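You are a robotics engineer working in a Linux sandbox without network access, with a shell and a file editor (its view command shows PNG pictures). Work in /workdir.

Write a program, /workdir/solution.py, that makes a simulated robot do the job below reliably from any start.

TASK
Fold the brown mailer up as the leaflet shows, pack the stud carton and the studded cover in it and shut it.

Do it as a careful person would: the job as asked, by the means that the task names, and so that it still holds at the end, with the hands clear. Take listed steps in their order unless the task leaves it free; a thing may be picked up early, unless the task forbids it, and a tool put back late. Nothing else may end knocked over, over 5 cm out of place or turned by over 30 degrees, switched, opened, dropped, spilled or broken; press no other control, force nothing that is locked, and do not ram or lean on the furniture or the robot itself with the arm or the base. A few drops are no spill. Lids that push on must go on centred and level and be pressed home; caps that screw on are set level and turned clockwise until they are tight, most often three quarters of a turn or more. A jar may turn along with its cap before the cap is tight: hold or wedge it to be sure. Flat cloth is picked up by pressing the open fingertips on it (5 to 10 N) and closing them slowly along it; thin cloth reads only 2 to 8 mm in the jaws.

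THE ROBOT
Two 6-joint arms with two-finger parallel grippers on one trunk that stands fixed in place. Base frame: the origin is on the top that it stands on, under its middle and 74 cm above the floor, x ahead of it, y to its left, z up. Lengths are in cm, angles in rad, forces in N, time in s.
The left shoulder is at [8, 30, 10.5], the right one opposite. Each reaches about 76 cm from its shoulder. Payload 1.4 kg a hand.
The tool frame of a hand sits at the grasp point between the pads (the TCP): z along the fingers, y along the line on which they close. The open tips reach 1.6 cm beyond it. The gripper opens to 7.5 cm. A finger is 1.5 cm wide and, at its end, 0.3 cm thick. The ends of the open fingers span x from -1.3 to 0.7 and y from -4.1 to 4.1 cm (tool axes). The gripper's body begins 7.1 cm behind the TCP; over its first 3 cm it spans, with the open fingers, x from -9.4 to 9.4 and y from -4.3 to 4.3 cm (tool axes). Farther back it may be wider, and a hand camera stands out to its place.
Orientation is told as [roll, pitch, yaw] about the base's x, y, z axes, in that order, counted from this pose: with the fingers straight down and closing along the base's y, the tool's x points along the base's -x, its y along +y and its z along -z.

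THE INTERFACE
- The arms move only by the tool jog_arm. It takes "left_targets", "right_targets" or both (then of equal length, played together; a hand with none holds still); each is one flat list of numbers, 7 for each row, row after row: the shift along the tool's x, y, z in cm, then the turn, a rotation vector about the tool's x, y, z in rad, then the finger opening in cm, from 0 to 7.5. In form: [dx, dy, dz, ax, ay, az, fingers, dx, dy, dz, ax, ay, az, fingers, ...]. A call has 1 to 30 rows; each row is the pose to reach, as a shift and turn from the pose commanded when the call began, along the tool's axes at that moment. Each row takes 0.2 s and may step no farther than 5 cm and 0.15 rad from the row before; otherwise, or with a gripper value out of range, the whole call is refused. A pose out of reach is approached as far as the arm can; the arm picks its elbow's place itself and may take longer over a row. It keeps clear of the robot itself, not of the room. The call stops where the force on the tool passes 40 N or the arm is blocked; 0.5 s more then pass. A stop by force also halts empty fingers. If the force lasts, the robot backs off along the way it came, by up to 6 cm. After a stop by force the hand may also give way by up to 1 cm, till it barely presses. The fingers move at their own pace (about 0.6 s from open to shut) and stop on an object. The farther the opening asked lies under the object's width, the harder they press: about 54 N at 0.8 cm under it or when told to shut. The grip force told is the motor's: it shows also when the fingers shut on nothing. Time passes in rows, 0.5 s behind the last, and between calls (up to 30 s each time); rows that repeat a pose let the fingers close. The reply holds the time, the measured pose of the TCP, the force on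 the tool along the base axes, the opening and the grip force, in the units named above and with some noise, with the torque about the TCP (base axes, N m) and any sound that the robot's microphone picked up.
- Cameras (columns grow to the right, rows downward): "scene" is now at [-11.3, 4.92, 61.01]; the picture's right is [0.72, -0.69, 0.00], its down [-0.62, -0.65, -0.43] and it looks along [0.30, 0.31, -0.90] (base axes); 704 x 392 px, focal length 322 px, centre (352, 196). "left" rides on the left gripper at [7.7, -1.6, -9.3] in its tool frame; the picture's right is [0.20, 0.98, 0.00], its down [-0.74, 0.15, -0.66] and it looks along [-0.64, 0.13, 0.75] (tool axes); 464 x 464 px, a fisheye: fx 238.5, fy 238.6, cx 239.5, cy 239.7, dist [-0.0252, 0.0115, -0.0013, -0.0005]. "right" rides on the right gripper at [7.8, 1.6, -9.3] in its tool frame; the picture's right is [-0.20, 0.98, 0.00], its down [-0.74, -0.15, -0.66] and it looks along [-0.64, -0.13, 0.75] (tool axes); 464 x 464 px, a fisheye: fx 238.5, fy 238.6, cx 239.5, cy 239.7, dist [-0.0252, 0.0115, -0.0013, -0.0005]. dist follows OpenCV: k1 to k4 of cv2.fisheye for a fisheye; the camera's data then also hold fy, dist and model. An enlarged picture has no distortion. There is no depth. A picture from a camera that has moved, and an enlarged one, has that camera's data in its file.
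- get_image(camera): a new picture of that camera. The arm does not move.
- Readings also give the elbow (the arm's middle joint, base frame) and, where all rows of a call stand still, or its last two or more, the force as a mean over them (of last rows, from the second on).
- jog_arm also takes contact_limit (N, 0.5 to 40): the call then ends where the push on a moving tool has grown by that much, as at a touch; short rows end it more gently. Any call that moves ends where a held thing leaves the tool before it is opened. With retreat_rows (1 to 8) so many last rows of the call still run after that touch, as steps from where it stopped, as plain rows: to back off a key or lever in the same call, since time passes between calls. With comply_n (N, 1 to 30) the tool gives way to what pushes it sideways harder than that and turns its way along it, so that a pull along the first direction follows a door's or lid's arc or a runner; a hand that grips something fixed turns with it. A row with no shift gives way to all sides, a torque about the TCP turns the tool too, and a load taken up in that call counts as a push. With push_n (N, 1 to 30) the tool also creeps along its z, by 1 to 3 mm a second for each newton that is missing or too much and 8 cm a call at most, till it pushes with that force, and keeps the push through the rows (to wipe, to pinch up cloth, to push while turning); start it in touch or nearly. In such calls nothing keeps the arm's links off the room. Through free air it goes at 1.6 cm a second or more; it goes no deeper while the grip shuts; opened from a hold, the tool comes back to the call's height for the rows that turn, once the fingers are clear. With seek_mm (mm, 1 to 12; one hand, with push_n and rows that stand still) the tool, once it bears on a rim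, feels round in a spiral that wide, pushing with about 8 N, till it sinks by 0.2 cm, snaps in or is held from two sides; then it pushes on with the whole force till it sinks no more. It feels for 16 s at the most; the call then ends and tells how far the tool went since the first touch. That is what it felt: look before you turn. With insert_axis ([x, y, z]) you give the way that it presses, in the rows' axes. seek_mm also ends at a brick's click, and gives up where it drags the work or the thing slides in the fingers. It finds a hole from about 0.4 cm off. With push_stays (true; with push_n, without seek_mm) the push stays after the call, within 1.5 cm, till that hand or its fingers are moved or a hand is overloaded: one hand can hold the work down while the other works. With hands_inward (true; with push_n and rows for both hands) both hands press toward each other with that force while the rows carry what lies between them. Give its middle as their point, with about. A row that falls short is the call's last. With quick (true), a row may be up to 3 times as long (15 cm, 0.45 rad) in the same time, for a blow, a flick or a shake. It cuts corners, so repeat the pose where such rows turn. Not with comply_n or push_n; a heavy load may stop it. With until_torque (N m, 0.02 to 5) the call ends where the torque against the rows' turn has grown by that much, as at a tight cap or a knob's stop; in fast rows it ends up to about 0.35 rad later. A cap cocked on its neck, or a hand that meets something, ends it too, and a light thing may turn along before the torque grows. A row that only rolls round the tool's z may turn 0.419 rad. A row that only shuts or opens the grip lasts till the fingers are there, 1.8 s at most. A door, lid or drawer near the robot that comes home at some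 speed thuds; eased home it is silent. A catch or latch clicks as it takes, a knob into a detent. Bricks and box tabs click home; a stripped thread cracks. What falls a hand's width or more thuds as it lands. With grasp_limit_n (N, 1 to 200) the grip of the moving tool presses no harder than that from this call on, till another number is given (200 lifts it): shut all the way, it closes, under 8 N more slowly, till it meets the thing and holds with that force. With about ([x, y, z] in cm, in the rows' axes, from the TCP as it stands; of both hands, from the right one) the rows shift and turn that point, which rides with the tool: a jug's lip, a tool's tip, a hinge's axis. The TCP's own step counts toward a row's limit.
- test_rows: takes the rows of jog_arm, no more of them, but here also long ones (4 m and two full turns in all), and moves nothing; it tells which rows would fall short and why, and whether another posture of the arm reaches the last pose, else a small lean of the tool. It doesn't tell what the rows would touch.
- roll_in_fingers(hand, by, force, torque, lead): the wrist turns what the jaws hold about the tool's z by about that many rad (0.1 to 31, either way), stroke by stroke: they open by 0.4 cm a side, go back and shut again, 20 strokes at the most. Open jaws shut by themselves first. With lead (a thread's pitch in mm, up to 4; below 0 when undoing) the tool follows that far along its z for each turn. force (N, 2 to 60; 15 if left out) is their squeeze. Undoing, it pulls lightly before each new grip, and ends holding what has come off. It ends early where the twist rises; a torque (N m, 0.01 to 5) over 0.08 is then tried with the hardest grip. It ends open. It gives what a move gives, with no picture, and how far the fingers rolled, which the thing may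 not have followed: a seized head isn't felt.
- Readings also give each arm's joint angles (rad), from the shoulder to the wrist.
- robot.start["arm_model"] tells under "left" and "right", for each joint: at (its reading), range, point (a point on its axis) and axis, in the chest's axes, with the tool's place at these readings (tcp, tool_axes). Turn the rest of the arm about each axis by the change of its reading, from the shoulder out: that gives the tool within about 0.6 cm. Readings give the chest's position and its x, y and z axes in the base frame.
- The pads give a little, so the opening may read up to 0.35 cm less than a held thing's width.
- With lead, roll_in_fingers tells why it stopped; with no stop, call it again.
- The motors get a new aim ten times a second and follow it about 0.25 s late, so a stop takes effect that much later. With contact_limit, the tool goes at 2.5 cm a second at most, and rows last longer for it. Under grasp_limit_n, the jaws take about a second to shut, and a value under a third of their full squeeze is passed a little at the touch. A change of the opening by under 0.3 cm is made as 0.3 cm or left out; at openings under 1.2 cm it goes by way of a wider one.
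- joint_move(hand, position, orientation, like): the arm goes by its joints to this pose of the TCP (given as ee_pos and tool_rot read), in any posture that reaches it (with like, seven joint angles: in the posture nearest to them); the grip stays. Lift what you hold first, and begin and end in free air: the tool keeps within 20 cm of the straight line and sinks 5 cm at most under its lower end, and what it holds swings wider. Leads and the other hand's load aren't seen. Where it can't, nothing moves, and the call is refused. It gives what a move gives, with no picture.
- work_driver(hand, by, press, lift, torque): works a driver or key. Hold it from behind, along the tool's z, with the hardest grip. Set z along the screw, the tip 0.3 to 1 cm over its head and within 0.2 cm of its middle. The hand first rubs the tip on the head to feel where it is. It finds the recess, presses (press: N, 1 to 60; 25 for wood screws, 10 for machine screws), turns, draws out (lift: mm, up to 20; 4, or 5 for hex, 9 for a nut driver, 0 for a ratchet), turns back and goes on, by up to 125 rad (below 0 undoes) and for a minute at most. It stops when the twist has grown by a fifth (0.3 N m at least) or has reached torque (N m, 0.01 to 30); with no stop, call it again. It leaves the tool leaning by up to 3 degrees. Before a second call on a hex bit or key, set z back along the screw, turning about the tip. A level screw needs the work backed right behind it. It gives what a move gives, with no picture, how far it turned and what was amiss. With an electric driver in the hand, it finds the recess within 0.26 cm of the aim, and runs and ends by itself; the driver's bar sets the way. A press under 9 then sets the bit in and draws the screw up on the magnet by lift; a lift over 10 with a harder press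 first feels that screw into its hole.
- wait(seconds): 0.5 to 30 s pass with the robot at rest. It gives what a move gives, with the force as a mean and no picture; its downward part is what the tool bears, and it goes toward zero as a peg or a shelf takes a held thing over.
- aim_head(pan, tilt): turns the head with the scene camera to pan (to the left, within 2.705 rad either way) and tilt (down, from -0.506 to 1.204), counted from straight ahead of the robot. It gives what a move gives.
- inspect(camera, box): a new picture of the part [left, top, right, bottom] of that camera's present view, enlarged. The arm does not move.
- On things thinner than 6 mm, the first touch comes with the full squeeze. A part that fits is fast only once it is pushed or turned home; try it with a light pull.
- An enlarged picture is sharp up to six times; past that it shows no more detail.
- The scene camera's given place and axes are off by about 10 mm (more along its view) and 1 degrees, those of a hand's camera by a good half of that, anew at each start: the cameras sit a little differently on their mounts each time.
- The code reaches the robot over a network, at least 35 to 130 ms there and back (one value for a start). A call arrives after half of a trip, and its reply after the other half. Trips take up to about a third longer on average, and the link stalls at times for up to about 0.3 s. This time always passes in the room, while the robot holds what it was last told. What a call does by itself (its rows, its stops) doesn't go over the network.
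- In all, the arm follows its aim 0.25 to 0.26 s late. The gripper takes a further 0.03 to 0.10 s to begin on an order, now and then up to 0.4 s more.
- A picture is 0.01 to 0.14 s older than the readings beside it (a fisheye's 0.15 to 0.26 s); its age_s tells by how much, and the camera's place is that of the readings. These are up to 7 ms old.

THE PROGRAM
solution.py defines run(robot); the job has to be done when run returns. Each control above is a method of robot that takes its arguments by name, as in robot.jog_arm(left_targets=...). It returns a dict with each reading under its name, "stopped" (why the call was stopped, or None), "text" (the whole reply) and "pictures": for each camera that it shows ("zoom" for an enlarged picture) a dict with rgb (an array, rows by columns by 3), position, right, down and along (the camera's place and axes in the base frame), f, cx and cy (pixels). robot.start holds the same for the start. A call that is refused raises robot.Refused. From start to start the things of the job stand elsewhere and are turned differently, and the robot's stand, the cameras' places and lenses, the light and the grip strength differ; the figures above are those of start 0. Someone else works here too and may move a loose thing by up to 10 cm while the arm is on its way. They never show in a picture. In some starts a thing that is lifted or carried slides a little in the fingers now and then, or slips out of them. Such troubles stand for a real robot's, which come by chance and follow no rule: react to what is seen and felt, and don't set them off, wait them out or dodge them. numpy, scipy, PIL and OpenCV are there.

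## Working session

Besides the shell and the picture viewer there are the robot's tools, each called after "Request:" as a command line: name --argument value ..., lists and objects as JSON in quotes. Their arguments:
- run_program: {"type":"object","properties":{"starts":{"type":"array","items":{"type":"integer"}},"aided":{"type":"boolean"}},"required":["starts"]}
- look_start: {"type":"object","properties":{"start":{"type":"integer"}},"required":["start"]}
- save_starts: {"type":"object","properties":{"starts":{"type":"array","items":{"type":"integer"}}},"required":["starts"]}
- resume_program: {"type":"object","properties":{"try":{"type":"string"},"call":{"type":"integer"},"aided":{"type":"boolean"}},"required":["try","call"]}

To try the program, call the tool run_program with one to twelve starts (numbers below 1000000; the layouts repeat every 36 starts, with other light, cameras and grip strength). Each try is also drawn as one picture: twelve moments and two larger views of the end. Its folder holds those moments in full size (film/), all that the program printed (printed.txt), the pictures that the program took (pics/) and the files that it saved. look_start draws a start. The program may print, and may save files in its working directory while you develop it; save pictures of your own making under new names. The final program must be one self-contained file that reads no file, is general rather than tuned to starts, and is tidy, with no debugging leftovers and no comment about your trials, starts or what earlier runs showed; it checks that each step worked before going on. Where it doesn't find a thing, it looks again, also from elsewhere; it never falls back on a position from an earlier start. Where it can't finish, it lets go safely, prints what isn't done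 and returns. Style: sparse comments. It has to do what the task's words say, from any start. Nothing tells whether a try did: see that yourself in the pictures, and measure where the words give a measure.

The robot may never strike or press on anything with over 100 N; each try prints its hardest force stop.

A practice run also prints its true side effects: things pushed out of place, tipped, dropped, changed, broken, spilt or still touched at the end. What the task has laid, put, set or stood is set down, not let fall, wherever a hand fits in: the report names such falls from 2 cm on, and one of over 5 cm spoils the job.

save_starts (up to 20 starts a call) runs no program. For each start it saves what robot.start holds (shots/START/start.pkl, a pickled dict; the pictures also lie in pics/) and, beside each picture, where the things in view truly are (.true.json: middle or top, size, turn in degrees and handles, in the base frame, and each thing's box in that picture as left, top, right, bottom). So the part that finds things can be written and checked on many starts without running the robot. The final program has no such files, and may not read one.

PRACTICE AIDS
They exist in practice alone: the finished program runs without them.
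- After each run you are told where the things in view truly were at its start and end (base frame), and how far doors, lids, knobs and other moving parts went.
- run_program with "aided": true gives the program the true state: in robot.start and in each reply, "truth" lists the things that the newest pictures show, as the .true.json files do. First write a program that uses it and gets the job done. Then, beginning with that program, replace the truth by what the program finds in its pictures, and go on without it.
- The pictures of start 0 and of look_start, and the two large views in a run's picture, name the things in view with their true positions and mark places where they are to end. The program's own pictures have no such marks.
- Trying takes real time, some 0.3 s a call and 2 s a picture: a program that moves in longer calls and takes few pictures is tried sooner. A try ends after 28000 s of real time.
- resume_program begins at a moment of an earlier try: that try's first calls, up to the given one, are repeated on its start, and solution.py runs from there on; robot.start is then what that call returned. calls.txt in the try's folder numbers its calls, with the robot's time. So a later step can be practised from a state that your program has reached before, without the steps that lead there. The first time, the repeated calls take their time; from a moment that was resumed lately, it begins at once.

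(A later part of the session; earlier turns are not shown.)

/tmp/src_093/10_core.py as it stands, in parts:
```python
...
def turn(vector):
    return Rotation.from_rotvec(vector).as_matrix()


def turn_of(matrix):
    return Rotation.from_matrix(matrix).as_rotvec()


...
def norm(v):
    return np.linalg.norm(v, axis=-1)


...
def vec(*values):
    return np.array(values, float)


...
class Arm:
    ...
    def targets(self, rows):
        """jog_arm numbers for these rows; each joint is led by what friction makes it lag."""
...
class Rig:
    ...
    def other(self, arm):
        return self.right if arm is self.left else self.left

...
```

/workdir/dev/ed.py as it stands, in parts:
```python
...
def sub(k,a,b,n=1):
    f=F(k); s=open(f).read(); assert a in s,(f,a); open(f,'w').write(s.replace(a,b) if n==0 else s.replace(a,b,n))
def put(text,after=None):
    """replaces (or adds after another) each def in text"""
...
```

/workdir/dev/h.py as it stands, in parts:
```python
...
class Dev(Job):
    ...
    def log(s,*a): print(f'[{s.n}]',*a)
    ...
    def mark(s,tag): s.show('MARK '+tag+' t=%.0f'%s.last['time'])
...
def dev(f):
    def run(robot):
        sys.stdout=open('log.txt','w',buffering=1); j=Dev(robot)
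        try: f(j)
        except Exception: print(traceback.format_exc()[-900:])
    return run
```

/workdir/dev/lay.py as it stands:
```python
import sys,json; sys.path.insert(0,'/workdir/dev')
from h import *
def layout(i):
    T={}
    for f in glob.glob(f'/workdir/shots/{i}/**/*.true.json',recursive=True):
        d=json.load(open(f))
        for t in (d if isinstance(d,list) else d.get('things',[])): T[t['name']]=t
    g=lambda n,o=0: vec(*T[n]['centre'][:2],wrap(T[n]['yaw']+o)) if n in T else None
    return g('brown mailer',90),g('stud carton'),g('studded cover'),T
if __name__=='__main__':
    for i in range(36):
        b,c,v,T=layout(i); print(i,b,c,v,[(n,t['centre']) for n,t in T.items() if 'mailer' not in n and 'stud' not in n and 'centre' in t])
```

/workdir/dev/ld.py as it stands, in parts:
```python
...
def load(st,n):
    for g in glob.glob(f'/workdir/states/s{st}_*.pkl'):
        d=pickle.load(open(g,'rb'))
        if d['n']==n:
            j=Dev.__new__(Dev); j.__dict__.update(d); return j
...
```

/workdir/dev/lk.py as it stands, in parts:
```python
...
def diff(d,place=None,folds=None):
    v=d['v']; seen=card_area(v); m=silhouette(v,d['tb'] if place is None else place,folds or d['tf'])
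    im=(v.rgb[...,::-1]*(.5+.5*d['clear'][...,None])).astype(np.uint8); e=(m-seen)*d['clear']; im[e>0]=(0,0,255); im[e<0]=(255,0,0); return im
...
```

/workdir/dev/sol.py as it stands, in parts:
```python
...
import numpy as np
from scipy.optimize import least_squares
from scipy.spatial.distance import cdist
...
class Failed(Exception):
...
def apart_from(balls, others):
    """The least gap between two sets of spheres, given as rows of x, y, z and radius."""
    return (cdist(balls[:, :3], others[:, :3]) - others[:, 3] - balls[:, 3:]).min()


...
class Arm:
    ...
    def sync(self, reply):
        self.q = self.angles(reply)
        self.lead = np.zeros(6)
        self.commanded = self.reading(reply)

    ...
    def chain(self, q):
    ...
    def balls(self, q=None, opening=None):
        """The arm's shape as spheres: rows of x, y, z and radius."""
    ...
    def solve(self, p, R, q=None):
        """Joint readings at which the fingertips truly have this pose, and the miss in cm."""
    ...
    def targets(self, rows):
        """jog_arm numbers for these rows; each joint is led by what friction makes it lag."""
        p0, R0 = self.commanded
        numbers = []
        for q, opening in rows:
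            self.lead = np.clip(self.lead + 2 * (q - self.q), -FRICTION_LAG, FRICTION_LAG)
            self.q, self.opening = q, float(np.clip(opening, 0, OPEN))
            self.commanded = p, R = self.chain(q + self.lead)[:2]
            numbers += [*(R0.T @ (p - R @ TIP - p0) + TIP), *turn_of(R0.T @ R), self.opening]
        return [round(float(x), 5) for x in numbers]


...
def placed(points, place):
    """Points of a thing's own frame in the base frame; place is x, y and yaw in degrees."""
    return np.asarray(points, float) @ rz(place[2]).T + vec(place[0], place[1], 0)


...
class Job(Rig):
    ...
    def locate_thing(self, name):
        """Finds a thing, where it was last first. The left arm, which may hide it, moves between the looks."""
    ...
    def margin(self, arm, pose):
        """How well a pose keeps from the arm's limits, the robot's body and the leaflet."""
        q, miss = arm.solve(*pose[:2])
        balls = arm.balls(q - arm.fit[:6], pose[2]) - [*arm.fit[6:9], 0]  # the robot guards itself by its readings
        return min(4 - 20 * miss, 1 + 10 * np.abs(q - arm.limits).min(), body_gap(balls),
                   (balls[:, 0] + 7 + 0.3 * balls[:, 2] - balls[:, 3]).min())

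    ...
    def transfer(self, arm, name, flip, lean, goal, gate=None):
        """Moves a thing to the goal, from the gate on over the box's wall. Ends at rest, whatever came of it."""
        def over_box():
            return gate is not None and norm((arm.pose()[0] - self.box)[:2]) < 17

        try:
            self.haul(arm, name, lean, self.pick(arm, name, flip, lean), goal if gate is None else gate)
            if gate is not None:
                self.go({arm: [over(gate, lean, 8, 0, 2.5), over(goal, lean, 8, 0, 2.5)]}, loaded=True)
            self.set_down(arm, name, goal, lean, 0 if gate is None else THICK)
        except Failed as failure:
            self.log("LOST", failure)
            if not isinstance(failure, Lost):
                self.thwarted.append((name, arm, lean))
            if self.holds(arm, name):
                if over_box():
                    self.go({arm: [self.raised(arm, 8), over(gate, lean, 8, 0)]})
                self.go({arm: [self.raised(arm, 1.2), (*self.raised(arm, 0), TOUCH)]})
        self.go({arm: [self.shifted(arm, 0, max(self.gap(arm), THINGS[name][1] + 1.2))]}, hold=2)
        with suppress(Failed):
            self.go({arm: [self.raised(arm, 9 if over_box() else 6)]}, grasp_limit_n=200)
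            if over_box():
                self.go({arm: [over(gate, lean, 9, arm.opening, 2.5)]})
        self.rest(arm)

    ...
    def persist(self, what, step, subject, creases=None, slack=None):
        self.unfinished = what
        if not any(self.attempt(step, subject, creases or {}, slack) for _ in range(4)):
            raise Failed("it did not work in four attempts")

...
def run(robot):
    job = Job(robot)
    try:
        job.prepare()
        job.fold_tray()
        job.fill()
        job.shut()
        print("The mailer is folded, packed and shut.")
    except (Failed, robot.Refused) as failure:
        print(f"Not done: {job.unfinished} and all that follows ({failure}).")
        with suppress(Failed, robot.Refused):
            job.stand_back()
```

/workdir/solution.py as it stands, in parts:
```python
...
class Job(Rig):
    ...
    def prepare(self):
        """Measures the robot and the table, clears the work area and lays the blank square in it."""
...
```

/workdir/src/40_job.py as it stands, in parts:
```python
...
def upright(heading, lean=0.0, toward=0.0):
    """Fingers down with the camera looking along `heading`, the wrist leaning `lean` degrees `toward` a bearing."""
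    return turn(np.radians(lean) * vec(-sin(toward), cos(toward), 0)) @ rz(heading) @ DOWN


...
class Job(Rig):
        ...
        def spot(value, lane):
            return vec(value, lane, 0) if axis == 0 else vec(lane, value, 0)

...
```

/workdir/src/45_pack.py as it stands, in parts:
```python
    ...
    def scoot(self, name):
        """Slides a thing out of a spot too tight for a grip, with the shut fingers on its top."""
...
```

```bash
cd /workdir && cp solution.py dev/final_v1.py && cat dev/s_all.py && sed -n 1,200p dev/h.py
```

```text
import sys; sys.path.insert(0,'/workdir/dev')
from h import *
def main(j):
    j.snap=lambda *a,**k:None
    j.prepare(); j.mark(f'{len(j.sightings)} {j.res[42:].std():.2f}')
    j.fold_tray(); j.fill(); j.shut(); j.mark('done')
run=dev(main)
import sys,glob,pickle,hashlib,os,time,traceback,importlib
sys.path.insert(0,'/workdir/dev')
_src=''.join(open(f).read() for f in sorted(glob.glob('/workdir/src/*.py')))
if not os.path.exists('/workdir/dev/sol.py') or open('/workdir/dev/sol.py').read()!=_src:
    open(f'/workdir/dev/sol.{os.getpid()}','w').write(_src); os.replace(f'/workdir/dev/sol.{os.getpid()}','/workdir/dev/sol.py')
sys.dont_write_bytecode=True; importlib.invalidate_caches()
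import sol
from sol import *
np.set_printoptions(precision=2,suppress=True,linewidth=200)
SH={'front wall':'FW','back wall':'BW','left front ear':'lFE','right front ear':'rFE','left back ear':'lBE','right back ear':'rBE','left outer wall':'lOW','right outer wall':'rOW','left wall top':'lWT','right wall top':'rWT','left inner wall':'lIW','right inner wall':'rIW','lid':'LID','left lid wing':'lWG','right lid wing':'rWG','tuck flap':'FLAP','brown mailer':'box'}
PN={'FW':'front','BW':'back','LID':'lid','FLAP':'flap',**{c+a:(b,g) for c,g in(('l',1),('r',-1)) for a,b in dict(FE='front ear',BE='back ear',OW='outer',WT='top',IW='inner',WG='wing').items()}}
def key(r): return hashlib.md5(repr([r['time'],list(r['left_joint angles']),list(r['right_joint angles'])]).encode()).hexdigest()[:12]
def _gs(s):
    return {k:v for k,v in s.__dict__.items() if not (isinstance(v,np.ndarray) and v.size>5000)}
View.__getstate__=_gs
class Dev(Job):
    def __init__(s,robot,state=None):
        if 'arm_model' in robot.start and robot.start['time']<0.5:
            super().__init__(robot); s.n=0; s.T={}; s.truth(robot.start)
        else:
            f=f'/workdir/states/{key(robot.start)}.pkl'
            if state or not os.path.exists(f):
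                st=os.getcwd().split('start')[-1]
                c=[(abs(float(g.split('_')[-1][:-4])-robot.start['time']),-os.path.getmtime(g),g) for g in glob.glob(f'/workdir/states/s{st}_*.pkl')]
                f=min(c)[2]; print('nearest state',f,robot.start['time'])
            s.__dict__.update(pickle.load(open(f,'rb'))); s.robot=robot; s.last=robot.start
            for k in ('folds','things','grips','old_clicks'): s.__dict__.setdefault(k,{})
            s.__dict__.setdefault('clicks',0); s.locked=set(s.locked); s.__dict__.setdefault('thwarted',[]); s.__dict__.setdefault('doubted',None); s.overview.rgb=np.zeros((392,704,3),np.uint8)
            for a in s.arms: a.easy=np.clip(a.limits, [-1.3, -0.6, 0.8, -1.3, 0.5, -2], [1.3, 1.3, 2.8, 1.5, 2.6, 2])
    def truth(s,r):
        for t in r.get('truth') or []:
            n=t['name'].replace('brown mailer ',''); s.T[SH.get(n,n)]=t
    def call(s,c,**a):
        s.n+=1; r=super().call(c,**a); s.truth(r)
        s.watch(c)
        if r['stopped']: print(f'   [{s.n}] STOP',r['stopped'])
        elif c=='jog_arm':
            x=[l for l in r['text'].split('\n') if l and not l.startswith(('left_','right_','time','chest','head','left joint','right joint','stops so','hardest'))]
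            if x and x!=getattr(s,'_x',None): print(f'   [{s.n}] TXT',str(x)[:400])
            s._x=x
        return r
    def watch(s,c):
        now={n:s.titem(n) for n in THINGS}; now['box']=s.tbox() if 'box' in s.T else None; was=s.__dict__.get('was',{})
        for n,p in now.items():
            if p is not None and was.get(n) is not None and norm((p-was[n])[:2])>1.5 and min(s.where(a)[0][2] for a in s.arms)>4.5 and s.__dict__.get('wasz',0)>4.5: print(f'   [{s.n}] MOVED',n,was[n],p)
        s.was=now; s.wasz=min(s.where(a)[0][2] for a in s.arms)
    def cheat(s):
        s.box=s.tbox(); s.folds={v:s.T[k]['now'] for k,v in PN.items() if k in s.T}
    def look(s,*g):
        b0,f0=s.box.copy(),dict(s.folds); t=time.process_time(); m=super().look(*g); v,c=s.__dict__.pop('seen')
        tf={n:s.T[k]['now'] for k,n in PN.items() if k in s.T}; e=s.box-s.tbox(); e[2]=wrap(e[2])
        im=v.rgb.copy(); cv2.drawContours(im,cv2.findContours(np.uint8(silhouette(v,s.box,s.folds)),1,1)[0],-1,(0,255,0)); s.save(im,'L')
        pickle.dump(dict(data=dict(rgb=v.rgb,position=v.p,right=v.R[:,0],down=v.R[:,1],along=v.R[:,2],f=v.f[0],cx=v.centre[0],cy=v.centre[1]),clear=c>0,b0=b0,f0=f0,g=g,tb=s.tbox(),tf=tf),open(f'look{s.n:03d}.pkl','wb'))
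        NP={n:k for k,n in PN.items()}
        s.log('LOOK %.3f'%m,'err',e,'moved',s.box-b0,' '.join(f'{NP[n]}={a:.0f}/{tf.get(n,0):.0f}' for n,a in s.folds.items() if a!=f0.get(n)),'%.1fs'%(time.process_time()-t)); s.keep()
        if getattr(s,'help',0) and (norm(e[:2])>1.2 or abs(e[2])>4): s.cheat(); print('   CHEAT')
        return m
    def play(s,rows,*a,**k):
        n=max(map(len,rows.values())); c=t=o=99
        for i in range(n):
            L,R=[x.balls(*rows[x][min(i,len(rows[x])-1)]) if x in rows else x.balls() for x in s.arms]
            c=min(c,(cdist(L[:,:3],R[:,:3])-L[:,3:]-R[:,3]).min()); B=np.vstack([L,R]); t=min(t,(np.hypot(np.maximum(norm(B[:,:2])-4.8,0),np.maximum(B[:,2]-12,0))-B[:,3]).min())
            for b in (L,R): H=np.vstack([b[:36],b[-7:]]); o=min(o,(cdist(H[:,:3],b[36:43,:3])-b[36:43,3]-H[:,3:]).min())
        if c<0.3 or t<0 or o<2: print(f'   [{s.n+1}] TIGHT arms {c:.1f} trunk {t:.1f} own {o:.1f}')
        return super().play(rows,*a,**k)
    def go(s,w,*a,**k):
        super().go(w,*a,**k)
        if getattr(s,'verbose',0): s.tip(list(w)[0],s.verbose if s.verbose!=2 else 0,'.')
    def swing(s,g):
        super().swing(g)
        for a in g:
            d=s.where(a)[0]-a.pose()[0]
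            if norm(d)>.6: print(f'   [{s.n}] SAG {a.name[0]}',d,np.degrees(a.angles(s.last)-a.q))
    def log(s,*a): print(f'[{s.n}]',*a)
    def keep(s):
        if 'start' not in os.getcwd(): return
        d={k:v for k,v in s.__dict__.items() if k not in('robot','last','snap','verbose')}
        f=f'/workdir/states/{key(s.last)}.pkl'; pickle.dump(d,open(f,'wb'))
        g=f"/workdir/states/s{os.getcwd().split('start')[-1]}_{s.last['time']}.pkl"
        if os.path.lexists(g): os.remove(g)
        os.symlink(f,g)
    def mark(s,tag): s.show('MARK '+tag+' t=%.0f'%s.last['time'])
    def titem(s,n):
        t=s.T.get({'carton':'stud carton','cover':'studded cover'}[n]); return t and vec(*t['centre'][:2],t['yaw'])
    def miss(s,n,p):
        t=s.titem(n); return '' if t is None else 'err %.1f %.1f %.0f'%(*(p-t)[:2],wrap(p[2]-t[2],180))
    def tbox(s):
        m=s.T['box']; return vec(*m['centre'][:2],wrap(m['yaw']+90))
    def show(s,tag=''):
        s.keep()
        if 'box' not in s.T: return s.log(tag)
        m=s.T['box']
        s.log(tag,'box',s.tbox(),f"tilt {m['tilt']}" if m.get('tilt') else '',' '.join(f"{k}={s.T[k]['now']:.0f}" for k in SH.values() if k in s.T and abs(s.T[k].get('now',0))>=1.5))
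    def rep(s,a):
        p,R=s.where(a); c,C=a.pose()
        print(f'     {a.name[0]} p',p,'dp',p-c,'dR',np.degrees(turn_of(R@C.T)).round(1),'F',s.last[a.name+'_ft_force'],'op',s.gap(a))
    def tip(s,a,f=0,tag=''):
        p,R=s.where(a); t=(p+a.side*f*R[:,1]*s.gap(a)/2-[*s.box[:2],0])@rz(s.box[2])*[1,a.side,1]
        s.show(f"{tag} tip {t} F{s.last[a.name+'_ft_force']} op {s.gap(a)}")
    def snap(s,P=None,half=14,tag=None):
        if not hasattr(s,'cam') or s.cam[0]!=list(s.last['head pan, tilt']): s.cam=list(s.last['head pan, tilt']),s.picture()
        v=s.cam[1]; P=placed((0,0,3),s.box) if P is None else np.array(P,float)
        q=v.project(P); k=v.f[0]/((P-v.p)@v.R[:,2])*half
        z=s.picture(box=[max(0,q[0]-k*1.5),max(0,q[1]-k),min(704,q[0]+k*1.5),min(392,q[1]+k)]); s.save(z,tag); return z
    def save(s,v,tag=None):
        cv2.imwrite(f'v{s.n:03d}{tag or ""}.png',(v.rgb if isinstance(v,View) else v)[...,::-1])
def dev(f):
    def run(robot):
        sys.stdout=open('log.txt','w',buffering=1); j=Dev(robot)
        try: f(j)
        except Exception: print(traceback.format_exc()[-900:])
    return run
```

```bash
cd /workdir && cat dev/t_mc.py; cat dev/tl.sh; cat dev/ld.py
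```

```text
import sys; sys.path.insert(0,'/workdir/dev')
a=sys.argv[1:]; sys.argv[1:]=['0']
import io,contextlib
with contextlib.redirect_stdout(io.StringIO()): from t_park import *
rng=np.random.default_rng(int(a[0])); t0=time.time(); N=F=0
while time.time()-t0<float(a[1]):
    i=rng.integers(36); j=P(Rb); j.out=[]; j.box,c,v,_=layout(i); j.things=dict(carton=c,cover=v); j.table=vec(max(38,c[0]+4,v[0]+4),max(34.5 if i in(14,17,24,34) else 36 if i in(2,15,16,18,28,29,33) else 42,c[1]+5,v[1]+5))
    n=['carton','cover'][rng.integers(2)]; p=j.things.pop(n)
    for _ in range(100):
        g=p+rz(rng.uniform(0,360))@vec(rng.uniform(5,10),0,rng.uniform(-10,10)); f=footprint(n,g)
        if j.clearance(f).min()>0 and norm(f).min()>6 and g[0]>-6 and (f[:,:2]<j.table).all() and foot_gaps(f).min()>0: break
    j.things[n]=g; N+=1
    try:
        for m in sorted(THINGS,key=lambda n:-j.things[n][1]): j.park(m)
        j.box=vec(28,-4,0); j.folds={k:90 for k in PANELS if k not in('floor','lid','flap') and k[0]!='wing'}
        for m in THINGS:
            for _ in range(6):
                e,_,f,l=j.grips_on(m,[j.left],[36])[0]
                if e>=1: break
                j.shift(m,14)
            else: raise Failed('pack loop')
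            j.things[m]=vec(28,-8,0)
    except Failed as e: F+=1; print(i,n,g,'FAILED',e,str([o for o in j.out if o[0]!='('][:4])[:260],flush=True); continue
    if any('SCOOT' in o for o in j.out): print(i,n,g,'scoots',sum('SCOOT' in o for o in j.out),flush=True)
print(N,F)
#!/bin/bash
# tl.sh RUN FROM_REGEX [N] [WIDTH]
grep -v MOVED /workdir/runs/$1/log.txt | sed -n "/$2/,\$p" | grep -v '^ *\(self\|~\|File\|return\|raise\|step(\|$\)' | sed 's/[lr]\([FB]E\|OW\|WT\|IW\)=[-0-9]* \+//g; s/FW=[0-9/]* BW=[0-9/]* //' | cut -c1-${4:-170} | head -${3:-40}
import sys; sys.path.insert(0,'/workdir/dev')
from h import *
def load(st,n):
    for g in glob.glob(f'/workdir/states/s{st}_*.pkl'):
        d=pickle.load(open(g,'rb'))
        if d['n']==n:
            j=Dev.__new__(Dev); j.__dict__.update(d); return j
def cl(j,a,q=None,op=None):
    b=a.balls(q,op); H=b[:36]; o=cdist(H[:,:3],b[36:43,:3])-b[36:43,3]-H[:,3:]
    t=norm(b[:,:2])-4.8-b[:,3]; bs=norm((H[:,:3]-a.base)[:,:2])-H[:,3]
    print('own %.1f'%o.min(),np.unravel_index(o.argmin(),o.shape),'trunk %.1f'%t.min(),b[t.argmin()],'base %.1f'%bs.min(),H[bs.argmin()],'low %.1f'%(b[:,2]-b[:,3]).min(),b[(b[:,2]-b[:,3]).argmin()],a.q if q is None else q)
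if __name__=='__main__':
  for st,n in((108,199),):
    j=load(st,n); cl(j,j.right); print(j.right.fit,j.right.pose()[0],j.right.chain(j.right.q)[0]); print(j.right.limits)
```

```bash
cd /workdir && cat > dev/s_prep.py <<'E'
import sys; sys.path.insert(0,'/workdir/dev')
from h import *
def main(j):
    j.snap=lambda *a,**k:None
    sq=j.square_blank
    def stop(*a): raise SystemError('parked')
    Dev.square_blank=stop
    j.prepare()
def run(robot):
    sys.stdout=open('log.txt','w',buffering=1); j=Dev(robot)
    try: main(j)
    except Exception: print(traceback.format_exc()[-2500:])
E
cp dev/s_prep.py solution.py; cat dev/t_park.py
```

```text
import sys; sys.path.insert(0,'/workdir/dev')
from lay import *
S0=pickle.load(open('/workdir/shots/0/start.pkl','rb'))
class Rb: start=S0
class P(Job):
    def swing(s,g): pass
    def where(s,a): return [vec(0,0,1.5)]
    def trace(s,*a): pass
    def log(s,*a): s.out.append(f'SCOOT {a[2:]}' if a[0]=='scoot' else f'{a[1][:3]} {a[2][0]} m{a[3]:.1f} l{a[5]} ->{a[6]}')
    def locate_thing(s,n): pass
    def go(s,w,**k):
        (a,way),=w.items(); pts=np.array([x[0] for x in way]); s.out.append(f'(max {pts[:,0].max():.0f},{pts[:,1].max():.0f} m{min(s.margin(a,x) for x in way):.1f})')
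    def transfer(s,arm,n,flip,lean,goal,gate=None): s.haul(arm,n,lean,s.things[n]+[0,0,flip],goal); s.things[n]=goal+np.random.normal(0,[.3,.3,2])
for i in (map(int,sys.argv[1:]) if sys.argv[1:] else range(36)):
    j=P(Rb); j.out=[]; j.box,c,v,_=layout(i); j.things=dict(carton=c,cover=v); j.table=vec(35,max(33.5 if i in(14,17,24,34) else 35 if i in(2,15,16,18,28,29,33) else 40,c[1]+3,v[1]+3)); t=time.time()
    try:
        for n in sorted(THINGS,key=lambda n:-j.things[n][1]): j.park(n)
        j.box=vec(28,-4,0)
        for n in THINGS:
            if j.grips_on(n,[j.left],[36])[0][0]<1: j.shift(n,14)
            m,_,f,l=j.grips_on(n,[j.left],[36])[0]; j.out.append(f'P{m:.1f}'); j.haul(j.left,n,36,j.things[n]+[0,0,f],vec(28,14.5,0)); j.things[n]=vec(28,-8,0)
    except Failed as e: j.out.append('FAILED '+str(e))
    print(i,*j.out,'%.0fs'%(time.time()-t))
```

Request:
run_program --starts '[1032]' --aided true

```text
start 1032: the program ran to its end; ended at 203 s after 114 calls; force stops 0; side effects: none; picture: runs/104_start1032/film.png
truly, at the start (base frame, cm): brown mailer middle [23.2, -36.6, 0.2], turned 115.0 degrees; stud carton middle [23.4, 6.0, 1.0], turned -138.0 degrees; brown mailer inside top [22.8, -36.8, 0.3], turned 115.0 degrees; studded cover middle [-0.2, -17.8, 0.9], turned 25.0 degrees; brown mailer front wall middle [31.5, -32.8, 0.2], turned to 0.0 degrees (shut 90.0, open 0.0); brown mailer left front ear middle [37.0, -44.8, 0.2], turned to -0.0 degrees (shut 90.0, open 0.0); brown mailer right front ear middle [25.8, -20.8, 0.2], turned to -0.0 degrees (shut 90.0, open 0.0); brown mailer left outer wall middle [29.1, -49.2, 0.2], turned to 0.0 degrees (shut 90.0, open 0.0); brown mailer right outer wall middle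 [17.3, -24.0, 0.2], turned to 0.0 degrees (shut 90.0, open 0.0); brown mailer left wall top middle [30.5, -52.3, 0.2], turned to 0.0 degrees (shut 90.0, open 0.0); brown mailer right wall top middle [15.9, -21.0, 0.2], turned to 0.0 degrees (shut 90.0, open 0.0); brown mailer left inner wall middle [31.9, -55.3, 0.2], turned to 0.0 degrees (shut 90.0, open 0.0); brown mailer back wall middle [14.8, -40.5, 0.2], turned to -0.0 degrees (shut 90.0, open 0.0); brown mailer right inner wall middle [14.5, -18.0, 0.2], turned to 0.0 degrees (shut 90.0, open 0.0); brown mailer left back ear middle [20.6, -52.5, 0.2], turned to 0.0 degrees (shut 90.0, open 0.0); brown mailer right back ear middle [9.4, -28.5, 0.2], turned to 0.0 degrees (shut 90.0, open 0.0)
truly, at the end (base frame, cm): brown mailer middle [23.2, -36.6, 0.2], turned 115.0 degrees; brown mailer inside top [22.8, -36.8, 0.3], turned 115.0 degrees; studded cover middle [20.8, 30.1, 0.9], turned -74.0 degrees; brown mailer left outer wall middle [29.1, -49.2, 0.2], turned to 0.0 degrees (shut 90.0, open 0.0); brown mailer left wall top middle [30.5, -52.3, 0.2], turned to 0.0 degrees (shut 90.0, open 0.0); brown mailer left back ear middle [20.6, -52.5, 0.2], turned to 0.0 degrees (shut 90.0, open 0.0); brown mailer left front ear middle [37.0, -44.8, 0.2], turned to -0.0 degrees (shut 90.0, open 0.0); brown mailer left inner wall middle [31.9, -55.3, 0.2], turned to 0.0 degrees (shut 90.0, open 0.0); brown mailer back wall middle [14.8, -40.5, 0.2], turned to -0.0 degrees (shut 90.0, open 0.0); brown mailer front wall middle [31.5, -32.8, 0.2], turned to 0.0 degrees (shut 90.0, open 0.0); brown mailer left lid wing middle [11.6, -55.2, 0.2], turned to 0.0 degrees (shut 90.0, open 0.0); brown mailer lid middle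 [6.7, -44.4, 0.2], turned to -0.0 degrees (shut 90.0, open 0.0); brown mailer right outer wall middle [17.3, -24.0, 0.2], turned to 0.0 degrees (shut 90.0, open 0.0); brown mailer right back ear middle [9.4, -28.5, 0.2], turned to 0.0 degrees (shut 90.0, open 0.0); brown mailer right front ear middle [25.8, -20.8, 0.2], turned to -0.0 degrees (shut 90.0, open 0.0); brown mailer right wall top middle [15.9, -21.0, 0.2], turned to 0.0 degrees (shut 90.0, open 0.0)
truly, parts that move: brown mailer front wall turns from 90 (shut) to 0 (open) degrees: 0 at the start, 0 to 0 on the way, 0 at the end; brown mailer left front ear turns from 90 (shut) to 0 (open) degrees: -0 at the start, -0 to -0 on the way, -0 at the end; brown mailer right front ear turns from 90 (shut) to 0 (open) degrees: -0 at the start, -0 to -0 on the way, -0 at the end; brown mailer left outer wall turns from 90 (shut) to 0 (open) degrees: 0 at the start, 0 to 0 on the way, 0 at the end; brown mailer right outer wall turns from 90 (shut) to 0 (open) degrees: 0 at the start, 0 to 0 on the way, 0 at the end; brown mailer left wall top turns from 90 (shut) to 0 (open) degrees: 0 at the start, 0 to 0 on the way, 0 at the end; brown mailer right wall top turns from 90 (shut) to 0 (open) degrees: 0 at the start, 0 to 0 on the way, 0 at the end; brown mailer left inner wall turns from 90 (shut) to 0 (open) degrees: 0 at the start, 0 to 0 on the way, 0 at the end
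```

```bash
cd /workdir && cp dev/final_v1.py solution.py; cut -c1-330 runs/104_start1032/log.txt | tail -n 70
```

```text
[4] blank 0.5975273748238882 [ 23. -38. 204.]
[6] blank 0.8958657706583532 [ 22. -37. 204.]
[6] MARK begin measuring the arms t=9 box [  23.2  -36.6 -155. ]  
[8] blank 0.873451966619344 [ 23. -37. 204.]
[25] LOOK 0.024 err [-0.35 -0.51 -0.53] moved [  -0.07   -0.07 -359.93]  0.2s
[26] LOOK 0.027 err [ 0.02 -0.47 -0.34] moved [  -0.12   -0.09 -360.07]  0.2s
[26] MARK begin finding the carton t=40 box [  23.2  -36.6 -155. ]  
[29] carton scene 0.96 [23.5  6.  42. ] err 0.1 -0.0 0
[33] LOOK 0.033 err [-0.   -0.42 -0.26] moved [-0.03  0.05  0.08]  0.2s
[33] MARK begin finding the cover t=47 box [  23.2  -36.6 -155. ]  
[35] cover scene 0.32 [ 5.72 22.26  0.  ] err 5.9 40.1 -25
[38] cover scene 0.93 [ -0.04 -17.92  25.  ] err 0.2 -0.1 0
[41] LOOK 0.029 err [ 0.01 -0.41 -0.26] moved [ 0.01  0.01 -0.  ]  0.2s
[41] MARK begin feeling for the table's edges t=58 box [  23.2  -36.6 -155. ]  
     l p [43.1  32.02 -1.13] dp [0.1  0.02 0.07] dR [ 0.1  0.1 -0.4] F [0.7, 0.1, 1.7] op 0.0
     l p [37.59 32.15 -0.49] dp [0.09 0.15 0.7 ] dR [ 0.2  0.2 -0.3] F [-1.0, -0.5, 11.0] op 0.0
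     l p [40.31 32.04 -1.14] dp [0.06 0.04 0.06] dR [ 0.1 -0.  -0.8] F [-0.3, 0.4, 2.5] op 0.0
     l p [38.97 32.07 -1.18] dp [0.1  0.07 0.02] dR [ 0.   0.  -0.4] F [-0.1, -0.4, 1.8] op 0.0
     l p [38.25 32.09 -0.48] dp [0.06 0.09 0.72] dR [ 0.1 -0.1 -0.4] F [-2.2, -1.0, 10.8] op 0.0
     l p [29.92 37.2  -1.25] dp [-0.07  0.2  -0.05] dR [-0.2  0.1 -0.2] F [1.3, -0.1, 1.9] op 0.0
     l p [30.04 33.81  0.55] dp [0.05 0.31 1.75] dR [ 0.3 -0.1 -0.8] F [3.8, 0.3, 13.8] op 0.0
     l p [29.87 35.57 -1.18] dp [-0.13  0.32  0.01] dR [ 0.4  0.1 -0.4] F [-0.4, -0.2, 0.8] op 0.0
     l p [30.05 34.78  0.5 ] dp [0.05 0.4  1.7 ] dR [ 0.4 -0.4 -0.7] F [4.7, 1.0, 14.0] op 0.0
[64] LOOK 0.030 err [-0.03 -0.39 -0.14] moved [-0.03  0.02  0.12]  0.2s
[64] MARK table [37.69 33.88] t=105 box [  23.2  -36.6 -155. ]  
[64] MARK begin moving the carton aside t=105 box [  23.2  -36.6 -155. ]  
[64] park carton left 3 0 0 [30. 31. 60.]
[67] hand carton 0.7498511672019958 [23.32  7.18 41.  ] err -0.1 1.2 -1
     l p [23.12  6.82  0.04] dp [ 0.08  0.34 -0.31] dR [ 0.9 -0.1  0.2] F [0.9, 0.2, 2.8] op 5.02
     l p [29.98 31.23  0.17] dp [-0.14  0.59  0.28] dR [1.4 0.  0.2] F [-2.1, 2.8, 3.9] op 5.0
[80] carton scene 0.94 [30.56 32.1  61.  ] err 0.2 -0.0 0
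[83] LOOK 0.031 err [ 0.03 -0.46 -0.4 ] moved [ 0.06 -0.07 -0.27]  0.2s
[83] MARK begin moving the cover aside t=134 box [  23.2  -36.6 -155. ]  
[83] scoot cover left [ -0.04 -17.92  25.  ] [  8.39 -10.85  25.  ]
[95] cover scene 0.91 [  8.44 -11.02  25.  ] err 0.1 -0.3 0
[95] park cover left 3 0 -15 [ 21.  31. -75.]
[98] hand cover 0.6870821714401245 [ 9.48 -9.08 23.  ] err 1.2 1.6 -2
     l p [ 8.3  -9.71  0.39] dp [-0.17  0.45  0.24] dR [ 0.8  1.1 -0.2] F [-0.4, 1.2, 3.8] op 5.37
     l p [20.84 31.47  0.74] dp [-0.29  0.64  1.02] dR [ 2.   0.7 -0.3] F [0.4, -1.9, 11.1] op 5.37
[111] cover scene 0.87 [ 21.04  30.16 286.  ] err 0.2 0.1 0
[114] LOOK 0.032 err [ 0.03 -0.45 -0.38] moved [-0.01  0.01  0.02]  0.2s
[114] MARK begin laying the mailer square t=203 box [  23.2  -36.6 -155. ]  
Traceback (most recent call last):
  File "solution.py", line 11, in run
    try: main(j)
         ~~~~^^^
  File "solution.py", line 8, in main
    j.prepare()
    ~~~~~~~~~^^
  File "/workdir/dev/sol.py", line 1572, in prepare
    self.persist("laying the mailer square", self.square_blank, WORK_PLACE)
    ~~~~~~~~~~~~^^^^^^^^^^^^^^^^^^^^^^^^^^^^^^^^^^^^^^^^^^^^^^^^^^^^^^^^^^^
  File "/workdir/dev/sol.py", line 1540, in persist
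    if not any(self.attempt(step, subject, creases or {}, slack) for _ in range(4)):
           ~~~^^^^^^^^^^^^^^^^^^^^^^^^^^^^^^^^^^^^^^^^^^^^^^^^^^^^^^^^^^^^^^^^^^^^^
  File "/workdir/dev/sol.py", line 1540, in <genexpr>
    if not any(self.attempt(step, subject, creases or {}, slack) for _ in range(4)):
               ~~~~~~~~~~~~^^^^^^^^^^^^^^^^^^^^^^^^^^^^^^^^^^^^^
  File "/workdir/dev/sol.py", line 1549, in attempt
    step(subject)
    ~~~~^^^^^^^^^
  File "solution.py", line 6, in stop
    def stop(*a): raise SystemError('parked')
                  ^^^^^^^^^^^^^^^^^^^^^^^^^^^
SystemError: parked
```

```bash
cd /workdir && cat dev/ed.py && grep -n "def scoot" -A36 src/45_pack.py && grep -n "def call" -A8 src/10_core.py && cat dev/lay.py && cat > dev/t_ref.py <<'E'
import sys; sys.path.insert(0,'/workdir/dev')
from ld import *
j=load(1032,83); print(j.things,j.table)
worst=[]
def play(rows,hold=0,**k):
    for a,r in rows.items():
        n=np.array(a.targets(r)).reshape(-1,7); n=np.vstack([np.zeros(7),n])
        dp=norm(np.diff(n[:,:3],axis=0)); R=turn(n[:,3:6]); dr=np.array([norm(turn_of(x.T@y)) for x,y in zip(R,R[1:])])
        print('  ',a.name,len(r),'dp %.2f@%d dr %.3f@%d'%(dp.max(),dp.argmax()+1,dr.max(),dr.argmax()+1))
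        j.last={a.name+'_joint angles':np.insert(a.q,2,0),**{j.other(a).name+'_joint angles':np.insert(j.other(a).q,2,0)}}
j.play=play
for k in range(2):
    j.things['cover']=vec(0.9,-25,22)+0.1*k
    t=time.time()
    try: j.scoot('cover')
    except Failed as e: print(e)
    print(time.time()-t)
E
python dev/t_ref.py
```

```text
import re,glob
def F(k): return glob.glob(f'/workdir/src/{k}*.py')[0] if k[0].isdigit() else '/workdir/'+k
def sub(k,a,b,n=1):
    f=F(k); s=open(f).read(); assert a in s,(f,a); open(f,'w').write(s.replace(a,b) if n==0 else s.replace(a,b,n))
def put(text,after=None):
    """replaces (or adds after another) each def in text"""
    ind=re.match(r' *',text.lstrip('\n'))[0]
    for part in re.split(rf'\n+(?={ind}def )','\n'+text.strip('\n'))[1:]:
        name=re.search(r'def (\w+)',part)[1]
        for nm in (name,after):
            hit=[(f,m) for f in sorted(glob.glob('/workdir/src/*.py')) for m in [re.search(rf'^{ind}def {nm}\(.*\n(\n*{ind} +.*\n)*',open(f).read(),re.M)] if m]
            if hit:
                f,m=hit[0]; s=m.string
                open(f,'w').write(s[:m.start()]+part+'\n'+s[m.end():] if nm==name else s[:m.end()]+'\n'*(1 if ind else 2)+part+'\n'+s[m.end():]); break
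        else: raise Exception(name)
        after=name
def drop(name,ind='    '):
    for f in glob.glob('/workdir/src/*.py'):
        s=open(f).read(); m=re.search(rf'\n+{ind}def {name}\(.*\n(\n*{ind} +.*\n)*',s)
        if m: open(f,'w').write(s[:m.start()]+'\n'+s[m.end():]); return
    raise Exception(name)
117:    def scoot(self, name):
118-        """Slides a thing out of a spot too tight for a grip, with the shut fingers on its top."""
119-        def room(spot):
120-            points = footprint(name, spot)
121-            return min(self.clearance(points).min(), foot_gaps(points).min(), norm(points).min() - 6, spot[0],
122-                       *(self.table - 2 - spot[:2]))
123-
124-        def handiness(spot):
125-            return max(self.ease(arm, name, spot + flip * UP, lean)
126-                       for arm in self.arms for flip in (0, 180) for lean in LEANS[::2])
127-
128-        def touch(spot, z, step=1.5):
129-            return vec(*spot[:2], z), axes, 0, step
130-
131-        place = self.things.pop(name)
132-        goals = [place + rz(angle) @ (far, 0, 0) for far in (6, 11) for angle in range(0, 360, 20)]
133-        goals = [goal for goal in goals if room(goal) > 0.2 and room((goal + place) / 2) > min(0.2, room(place) - 0.3)]
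134-        self.things[name] = place
135-        if not goals:
136-            raise Failed(f"there is no way to move the {name}")
137-        goal = max(goals, key=lambda goal: min(handiness(goal), 2.5) - 0.1 * norm(goal - place))
138-        arm, axes = max(((arm, upright(heading, 20, toward)) for arm in self.arms
139-                         for heading in range(0, 360, 30) for toward in range(0, 360, 30)),
140-                        key=lambda way: min(self.margin(way[0], (vec(*spot[:2], 1.5), way[1], 0)) for spot in (place, goal)))
141-        self.log("scoot", name, arm.name, place, goal)
142-        self.swing({arm: touch(place, 6)})
143-        self.go({arm: [touch(place, 2.8), touch(place, 0.5, TOUCH)]})
144-        z = max(self.where(arm)[0][2] - 0.7, 0.5)
145-        self.trace(arm, [touch(spot, z, 0.6) for spot in np.linspace(place, goal, 5)[1:]], vec(1.5, 1.5, 0))
146-        self.go({arm: [touch(goal, 6)]})
147-        self.things[name] = goal
148-        self.rest(arm)
149-
150-    def shift(self, name, least_y):
151-        """Moves a thing toward the left side, as far as one hand can."""
152-        for margin, arm, flip, lean in self.grips_on(name, self.arms, LEANS)[:8]:
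153-            goal = self.free_place(arm, name, lean, least_y) if margin > 0.3 else None
227:    def call(self, control, **arguments):
228-        reply = getattr(self.robot, control)(**arguments)
229-        self.last = {**self.last, **reply, "pictures": None}
230-        self.clicks += str(reply.get("heard")).count("click")
231-        return reply
232-
233-    def other(self, arm):
234-        return self.right if arm is self.left else self.left
235-
import sys,json; sys.path.insert(0,'/workdir/dev')
from h import *
def layout(i):
    T={}
    for f in glob.glob(f'/workdir/shots/{i}/**/*.true.json',recursive=True):
        d=json.load(open(f))
        for t in (d if isinstance(d,list) else d.get('things',[])): T[t['name']]=t
    g=lambda n,o=0: vec(*T[n]['centre'][:2],wrap(T[n]['yaw']+o)) if n in T else None
    return g('brown mailer',90),g('stud carton'),g('studded cover'),T
if __name__=='__main__':
    for i in range(36):
        b,c,v,T=layout(i); print(i,b,c,v,[(n,t['centre']) for n,t in T.items() if 'mailer' not in n and 'stud' not in n and 'centre' in t])
{'cover': array([ -0.04, -17.92,  25.  ]), 'carton': array([30.56, 32.1 , 61.  ])} [37.69 33.88]
[83] scoot cover left [  0.9 -25.   22. ] [  2.81 -14.17  22.  ]
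   left 53 dp 3.67@32 dr 0.123@1
   left 9 dp 1.07@2 dr 0.005@1
   left 5 dp 0.65@1 dr 0.008@1
   left 5 dp 0.56@1 dr 0.001@3
   left 5 dp 0.55@1 dr 0.000@1
   left 5 dp 0.55@1 dr 0.001@5
   left 4 dp 1.99@1 dr 0.011@1
   left 32 dp 3.43@1 dr 0.125@1
32.612321615219116
[83] scoot cover left [  1.  -24.9  22.1] [  2.91 -14.07  22.1 ]
   left 53 dp 3.67@32 dr 0.134@1
   left 9 dp 1.07@2 dr 0.005@1
   left 5 dp 0.68@1 dr 0.009@1
   left 5 dp 0.56@1 dr 0.001@1
   left 5 dp 0.55@1 dr 0.000@1
   left 5 dp 0.55@1 dr 0.001@5
   left 4 dp 1.99@1 dr 0.011@1
   left 32 dp 3.43@1 dr 0.125@1
33.50591468811035
```

```bash
cd /workdir && cat > dev/t_ref2.py <<'E'
import sys; sys.path.insert(0,'/workdir/dev')
from ld import *
j=load(1032,83)
pt=vec(*map(float,sys.argv[1:3]),1.5)
for arm in j.arms:
    ob=j.other(arm).balls()
    for lean in (0,20,40,55):
        t=time.time(); res=[]
        for h in range(0,360,30):
            for tw in range(0,360,30) if lean else (0,):
                R=upright(h,lean,tw); q,miss=arm.solve(pt,R)
                if miss>0.3: continue
                m=j.margin(arm,(pt,R,0)); o=apart_from(arm.balls(q,0),ob)
                res.append((round(min(m,o),1),round(m,1),round(o,1),h,tw))
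        res.sort(reverse=True); print(pt[:2],arm.name,lean,len(res),[tuple(map(float,r)) for r in res[:4]],'%.0fs'%(time.time()-t))
E
(python dev/t_ref2.py 0.9 -25 > /tmp/a.txt & python dev/t_ref2.py -1.5 -24.7 > /tmp/b.txt; wait); cat /tmp/a.txt /tmp/b.txt
```

```text
[  0.9 -25. ] left 0 0 [] 0s
[  0.9 -25. ] left 20 26 [(-0.9, -0.9, 1.9, 180.0, 60.0), (-1.1, -1.1, 1.1, 240.0, 90.0), (-1.3, -1.3, 0.9, 210.0, 60.0), (-1.4, -1.4, -0.7, 180.0, 30.0)] 1s
[  0.9 -25. ] left 40 37 [(-1.2, -1.2, 3.7, 240.0, 90.0), (-1.5, -1.5, 1.1, 300.0, 120.0), (-1.7, -1.7, 0.9, 270.0, 90.0), (-1.9, -1.9, 3.7, 180.0, 60.0)] 1s
[  0.9 -25. ] left 55 38 [(-2.2, -2.2, 5.4, 240.0, 90.0), (-2.2, -2.2, 3.2, 270.0, 90.0), (-2.3, -2.3, 5.2, 180.0, 60.0), (-2.4, -2.4, 5.9, 0.0, 90.0)] 1s
[  0.9 -25. ] right 0 9 [(-2.6, -2.6, 40.6, 120.0, 0.0), (-3.4, -3.4, 38.2, 90.0, 0.0), (-4.0, -4.0, 48.3, 180.0, 0.0), (-4.0, -4.0, 39.0, 30.0, 0.0)] 0s
[  0.9 -25. ] right 20 81 [(-2.1, -2.1, 42.6, 180.0, 120.0), (-2.1, -2.1, 40.5, 120.0, 150.0), (-2.1, -2.1, 38.2, 90.0, 150.0), (-2.1, -2.1, 35.2, 150.0, 60.0)] 1s
[  0.9 -25. ] right 40 67 [(-2.1, -2.1, 35.1, 210.0, 90.0), (-2.2, -2.2, 37.8, 60.0, 150.0), (-2.2, -2.2, 34.2, 120.0, 120.0), (-2.2, -2.2, 33.6, 180.0, 90.0)] 1s
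[  0.9 -25. ] right 55 59 [(-2.2, -2.2, 33.8, 150.0, 30.0), (-2.2, -2.2, 30.6, 90.0, 120.0), (-2.2, -2.2, 29.6, 180.0, 60.0), (-2.2, -2.2, 29.6, 60.0, 120.0)] 1s
[ -1.5 -24.7] left 0 0 [] 0s
[ -1.5 -24.7] left 20 24 [(0.1, 0.1, 0.8, 150.0, 30.0), (-0.3, -0.3, 1.9, 180.0, 30.0), (-1.0, -1.0, 2.5, 210.0, 60.0), (-1.0, -1.0, 1.9, 150.0, 60.0)] 1s
[ -1.5 -24.7] left 40 35 [(-0.1, -0.1, 4.0, 210.0, 60.0), (-0.4, -0.4, 4.9, 180.0, 60.0), (-0.4, -0.4, 0.8, 300.0, 90.0), (-0.7, -0.7, 2.7, 270.0, 90.0)] 1s
[ -1.5 -24.7] left 55 35 [(-0.6, -0.6, 6.3, 180.0, 60.0), (-1.1, -1.1, 3.4, 300.0, 90.0), (-1.2, -1.2, 5.6, 210.0, 60.0), (-1.3, -1.3, 7.2, 150.0, 60.0)] 1s
[ -1.5 -24.7] right 0 9 [(-1.3, -1.3, 42.1, 120.0, 0.0), (-2.6, -2.6, 48.4, 180.0, 0.0), (-2.6, -2.6, 39.5, 90.0, 0.0), (-3.5, -3.5, 38.6, 60.0, 0.0)] 0s
[ -1.5 -24.7] right 20 83 [(-0.8, -0.8, 40.7, 180.0, 90.0), (-0.8, -0.8, 35.4, 90.0, 120.0), (-1.3, -1.3, 42.7, 60.0, 180.0), (-1.4, -1.4, 38.7, 60.0, 150.0)] 0s
[ -1.5 -24.7] right 40 66 [(-0.5, -0.5, 36.1, 210.0, 90.0), (-0.6, -0.6, 32.5, 150.0, 90.0), (-0.7, -0.7, 34.6, 180.0, 90.0), (-1.1, -1.1, 32.2, 180.0, 60.0)] 1s
[ -1.5 -24.7] right 55 53 [(-1.4, -1.4, 32.1, 180.0, 90.0), (-1.4, -1.4, 30.2, 150.0, 90.0), (-2.0, -2.0, 29.9, 180.0, 60.0), (-2.3, -2.3, 32.8, 150.0, 30.0)] 1s
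```

```bash
cd /workdir && cat > /tmp/e.py <<'E'
import sys; sys.path.insert(0,'/workdir/dev')
from ed import *
sub('10','from scipy.optimize import least_squares','from scipy.optimize import differential_evolution, least_squares')
sub('10','''            self.commanded = p, R = self.chain(q + self.lead)[:2]
''','''            (at, At), (p, R, _, _) = self.commanded, self.chain(q + self.lead)
            swing = turn_of(At.T @ R)
            excess = max(1, norm(p - at) / 4.7, norm(swing) / 0.145)
            self.commanded = p, R = at + (p - at) / excess, At @ turn(swing / excess)
''')
sub('10','''        reply = getattr(self.robot, control)(**arguments)
''','''        try:
            reply = getattr(self.robot, control)(**arguments)
        except self.robot.Refused as refusal:
            for arm in self.arms:
                if arm.name + "_targets" in arguments:
                    arm.sync(self.last)
            raise Failed(f"the robot refused a call: {refusal}") from refusal
''')
sub('70','except (Failed, robot.Refused) as failure:','except Failed as failure:')
sub('70','with suppress(Failed, robot.Refused):','with suppress(Failed):')
put('''
    def finger_on(self, place, goal):
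        """The arm, the point on a thing's top and the hand's axes that leave most room to slide it to the goal."""
        def tightness(way, arm):
            poses = [(placed((*way[:2], 1.5), spot), upright(*way[2:]), 0) for spot in (place, goal)]
            gap = apart_from(arm.balls(arm.solve(*poses[0][:2])[0], 0), self.other(arm).balls())
            return 0.2 * norm(way[:2]) + 0.01 * abs(way[3] - 20) - min(2, gap, *(self.margin(arm, pose) for pose in poses))

        bounds = [(-2.5, 2.5), (-1.2, 1.2), (0, 360), (0, 45), (-180, 180)]
        best, arm = min(((differential_evolution(tightness, bounds, (arm,), maxiter=25, popsize=10, seed=0, polish=False), arm)
                         for arm in self.arms), key=lambda result: result[0].fun)
        self.log("finger", arm.name, best.x, -best.fun)
        return arm, best.x[:2], upright(*best.x[2:])
''',after='free_place')
sub('45','''            return vec(*spot[:2], z), axes, 0, step

        place = self.things.pop(name)''','''            return placed((*point, z), spot), axes, 0, step

        place = self.things.pop(name)''')
sub('45','''        arm, axes = max(((arm, upright(heading, 20, toward)) for arm in self.arms
                         for heading in range(0, 360, 30) for toward in range(0, 360, 30)),
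                        key=lambda way: min(self.margin(way[0], (vec(*spot[:2], 1.5), way[1], 0)) for spot in (place, goal)))
''','''        arm, point, axes = self.finger_on(place, goal)
''')
E
python /tmp/e.py; cat > dev/t_ref3.py <<'E'
import sys; sys.path.insert(0,'/workdir/dev')
from ld import *
j=load(1032,83)
C=[((0.9,-25,22),(2.8,-14.2,22)),((0,-17.9,25),(8.4,-10.85,25)),((-4,-24,25),(1.5,-14.5,25)),((-2,-28,25),(-0.1,-17.2,25))]
for a,b in C[int(sys.argv[1])::2]:
    t=time.time(); print(a); j.finger_on(vec(*a),vec(*b)); print(time.time()-t)
E
(python dev/t_ref3.py 0 > /tmp/a.txt 2>&1 & sleep 1; python dev/t_ref3.py 1 > /tmp/b.txt 2>&1; wait); cat /tmp/a.txt /tmp/b.txt; python -c "import scipy;print(scipy.__version__)"; grep -n "Refused" src/*.py
```

```text
(0.9, -25, 22)
[83] finger left [ -2.46   0.98 180.82  26.12  40.36] 0.06067904730267071
13.101677417755127
(-4, -24, 25)
[83] finger left [ -0.03   0.08 205.09  33.83  34.  ] 0.9880847229493299
11.57004714012146
(0, -17.9, 25)
[83] finger left [ 0.38  1.1  16.8  20.35 85.52] 1.7548890369370904
14.308988571166992
(-2, -28, 25)
[83] finger left [ -0.03  -0.02 175.57  27.9   39.14] 0.45205776086059923
16.169403076171875
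1.16.1
src/10_core.py:233:        except self.robot.Refused as refusal:
```

```bash
cd /workdir && python - <<'E'
import sys; sys.path.insert(0,'/workdir/dev')
from ed import *
sub('45','- min(2, gap, *(self.margin(arm, pose) for pose in poses))','- min(1.2, gap, *(self.margin(arm, pose) for pose in poses))')
E
cat > solution.py <<'E'
import sys; sys.path.insert(0,'/workdir/dev')
from h import *
def main(j):
    j.snap=lambda *a,**k:None
    j.locate_thing('cover')
    j.persist('cover aside', j.park, 'cover'); j.mark('done')
run=dev(main)
E
```

```text
(no output)
```

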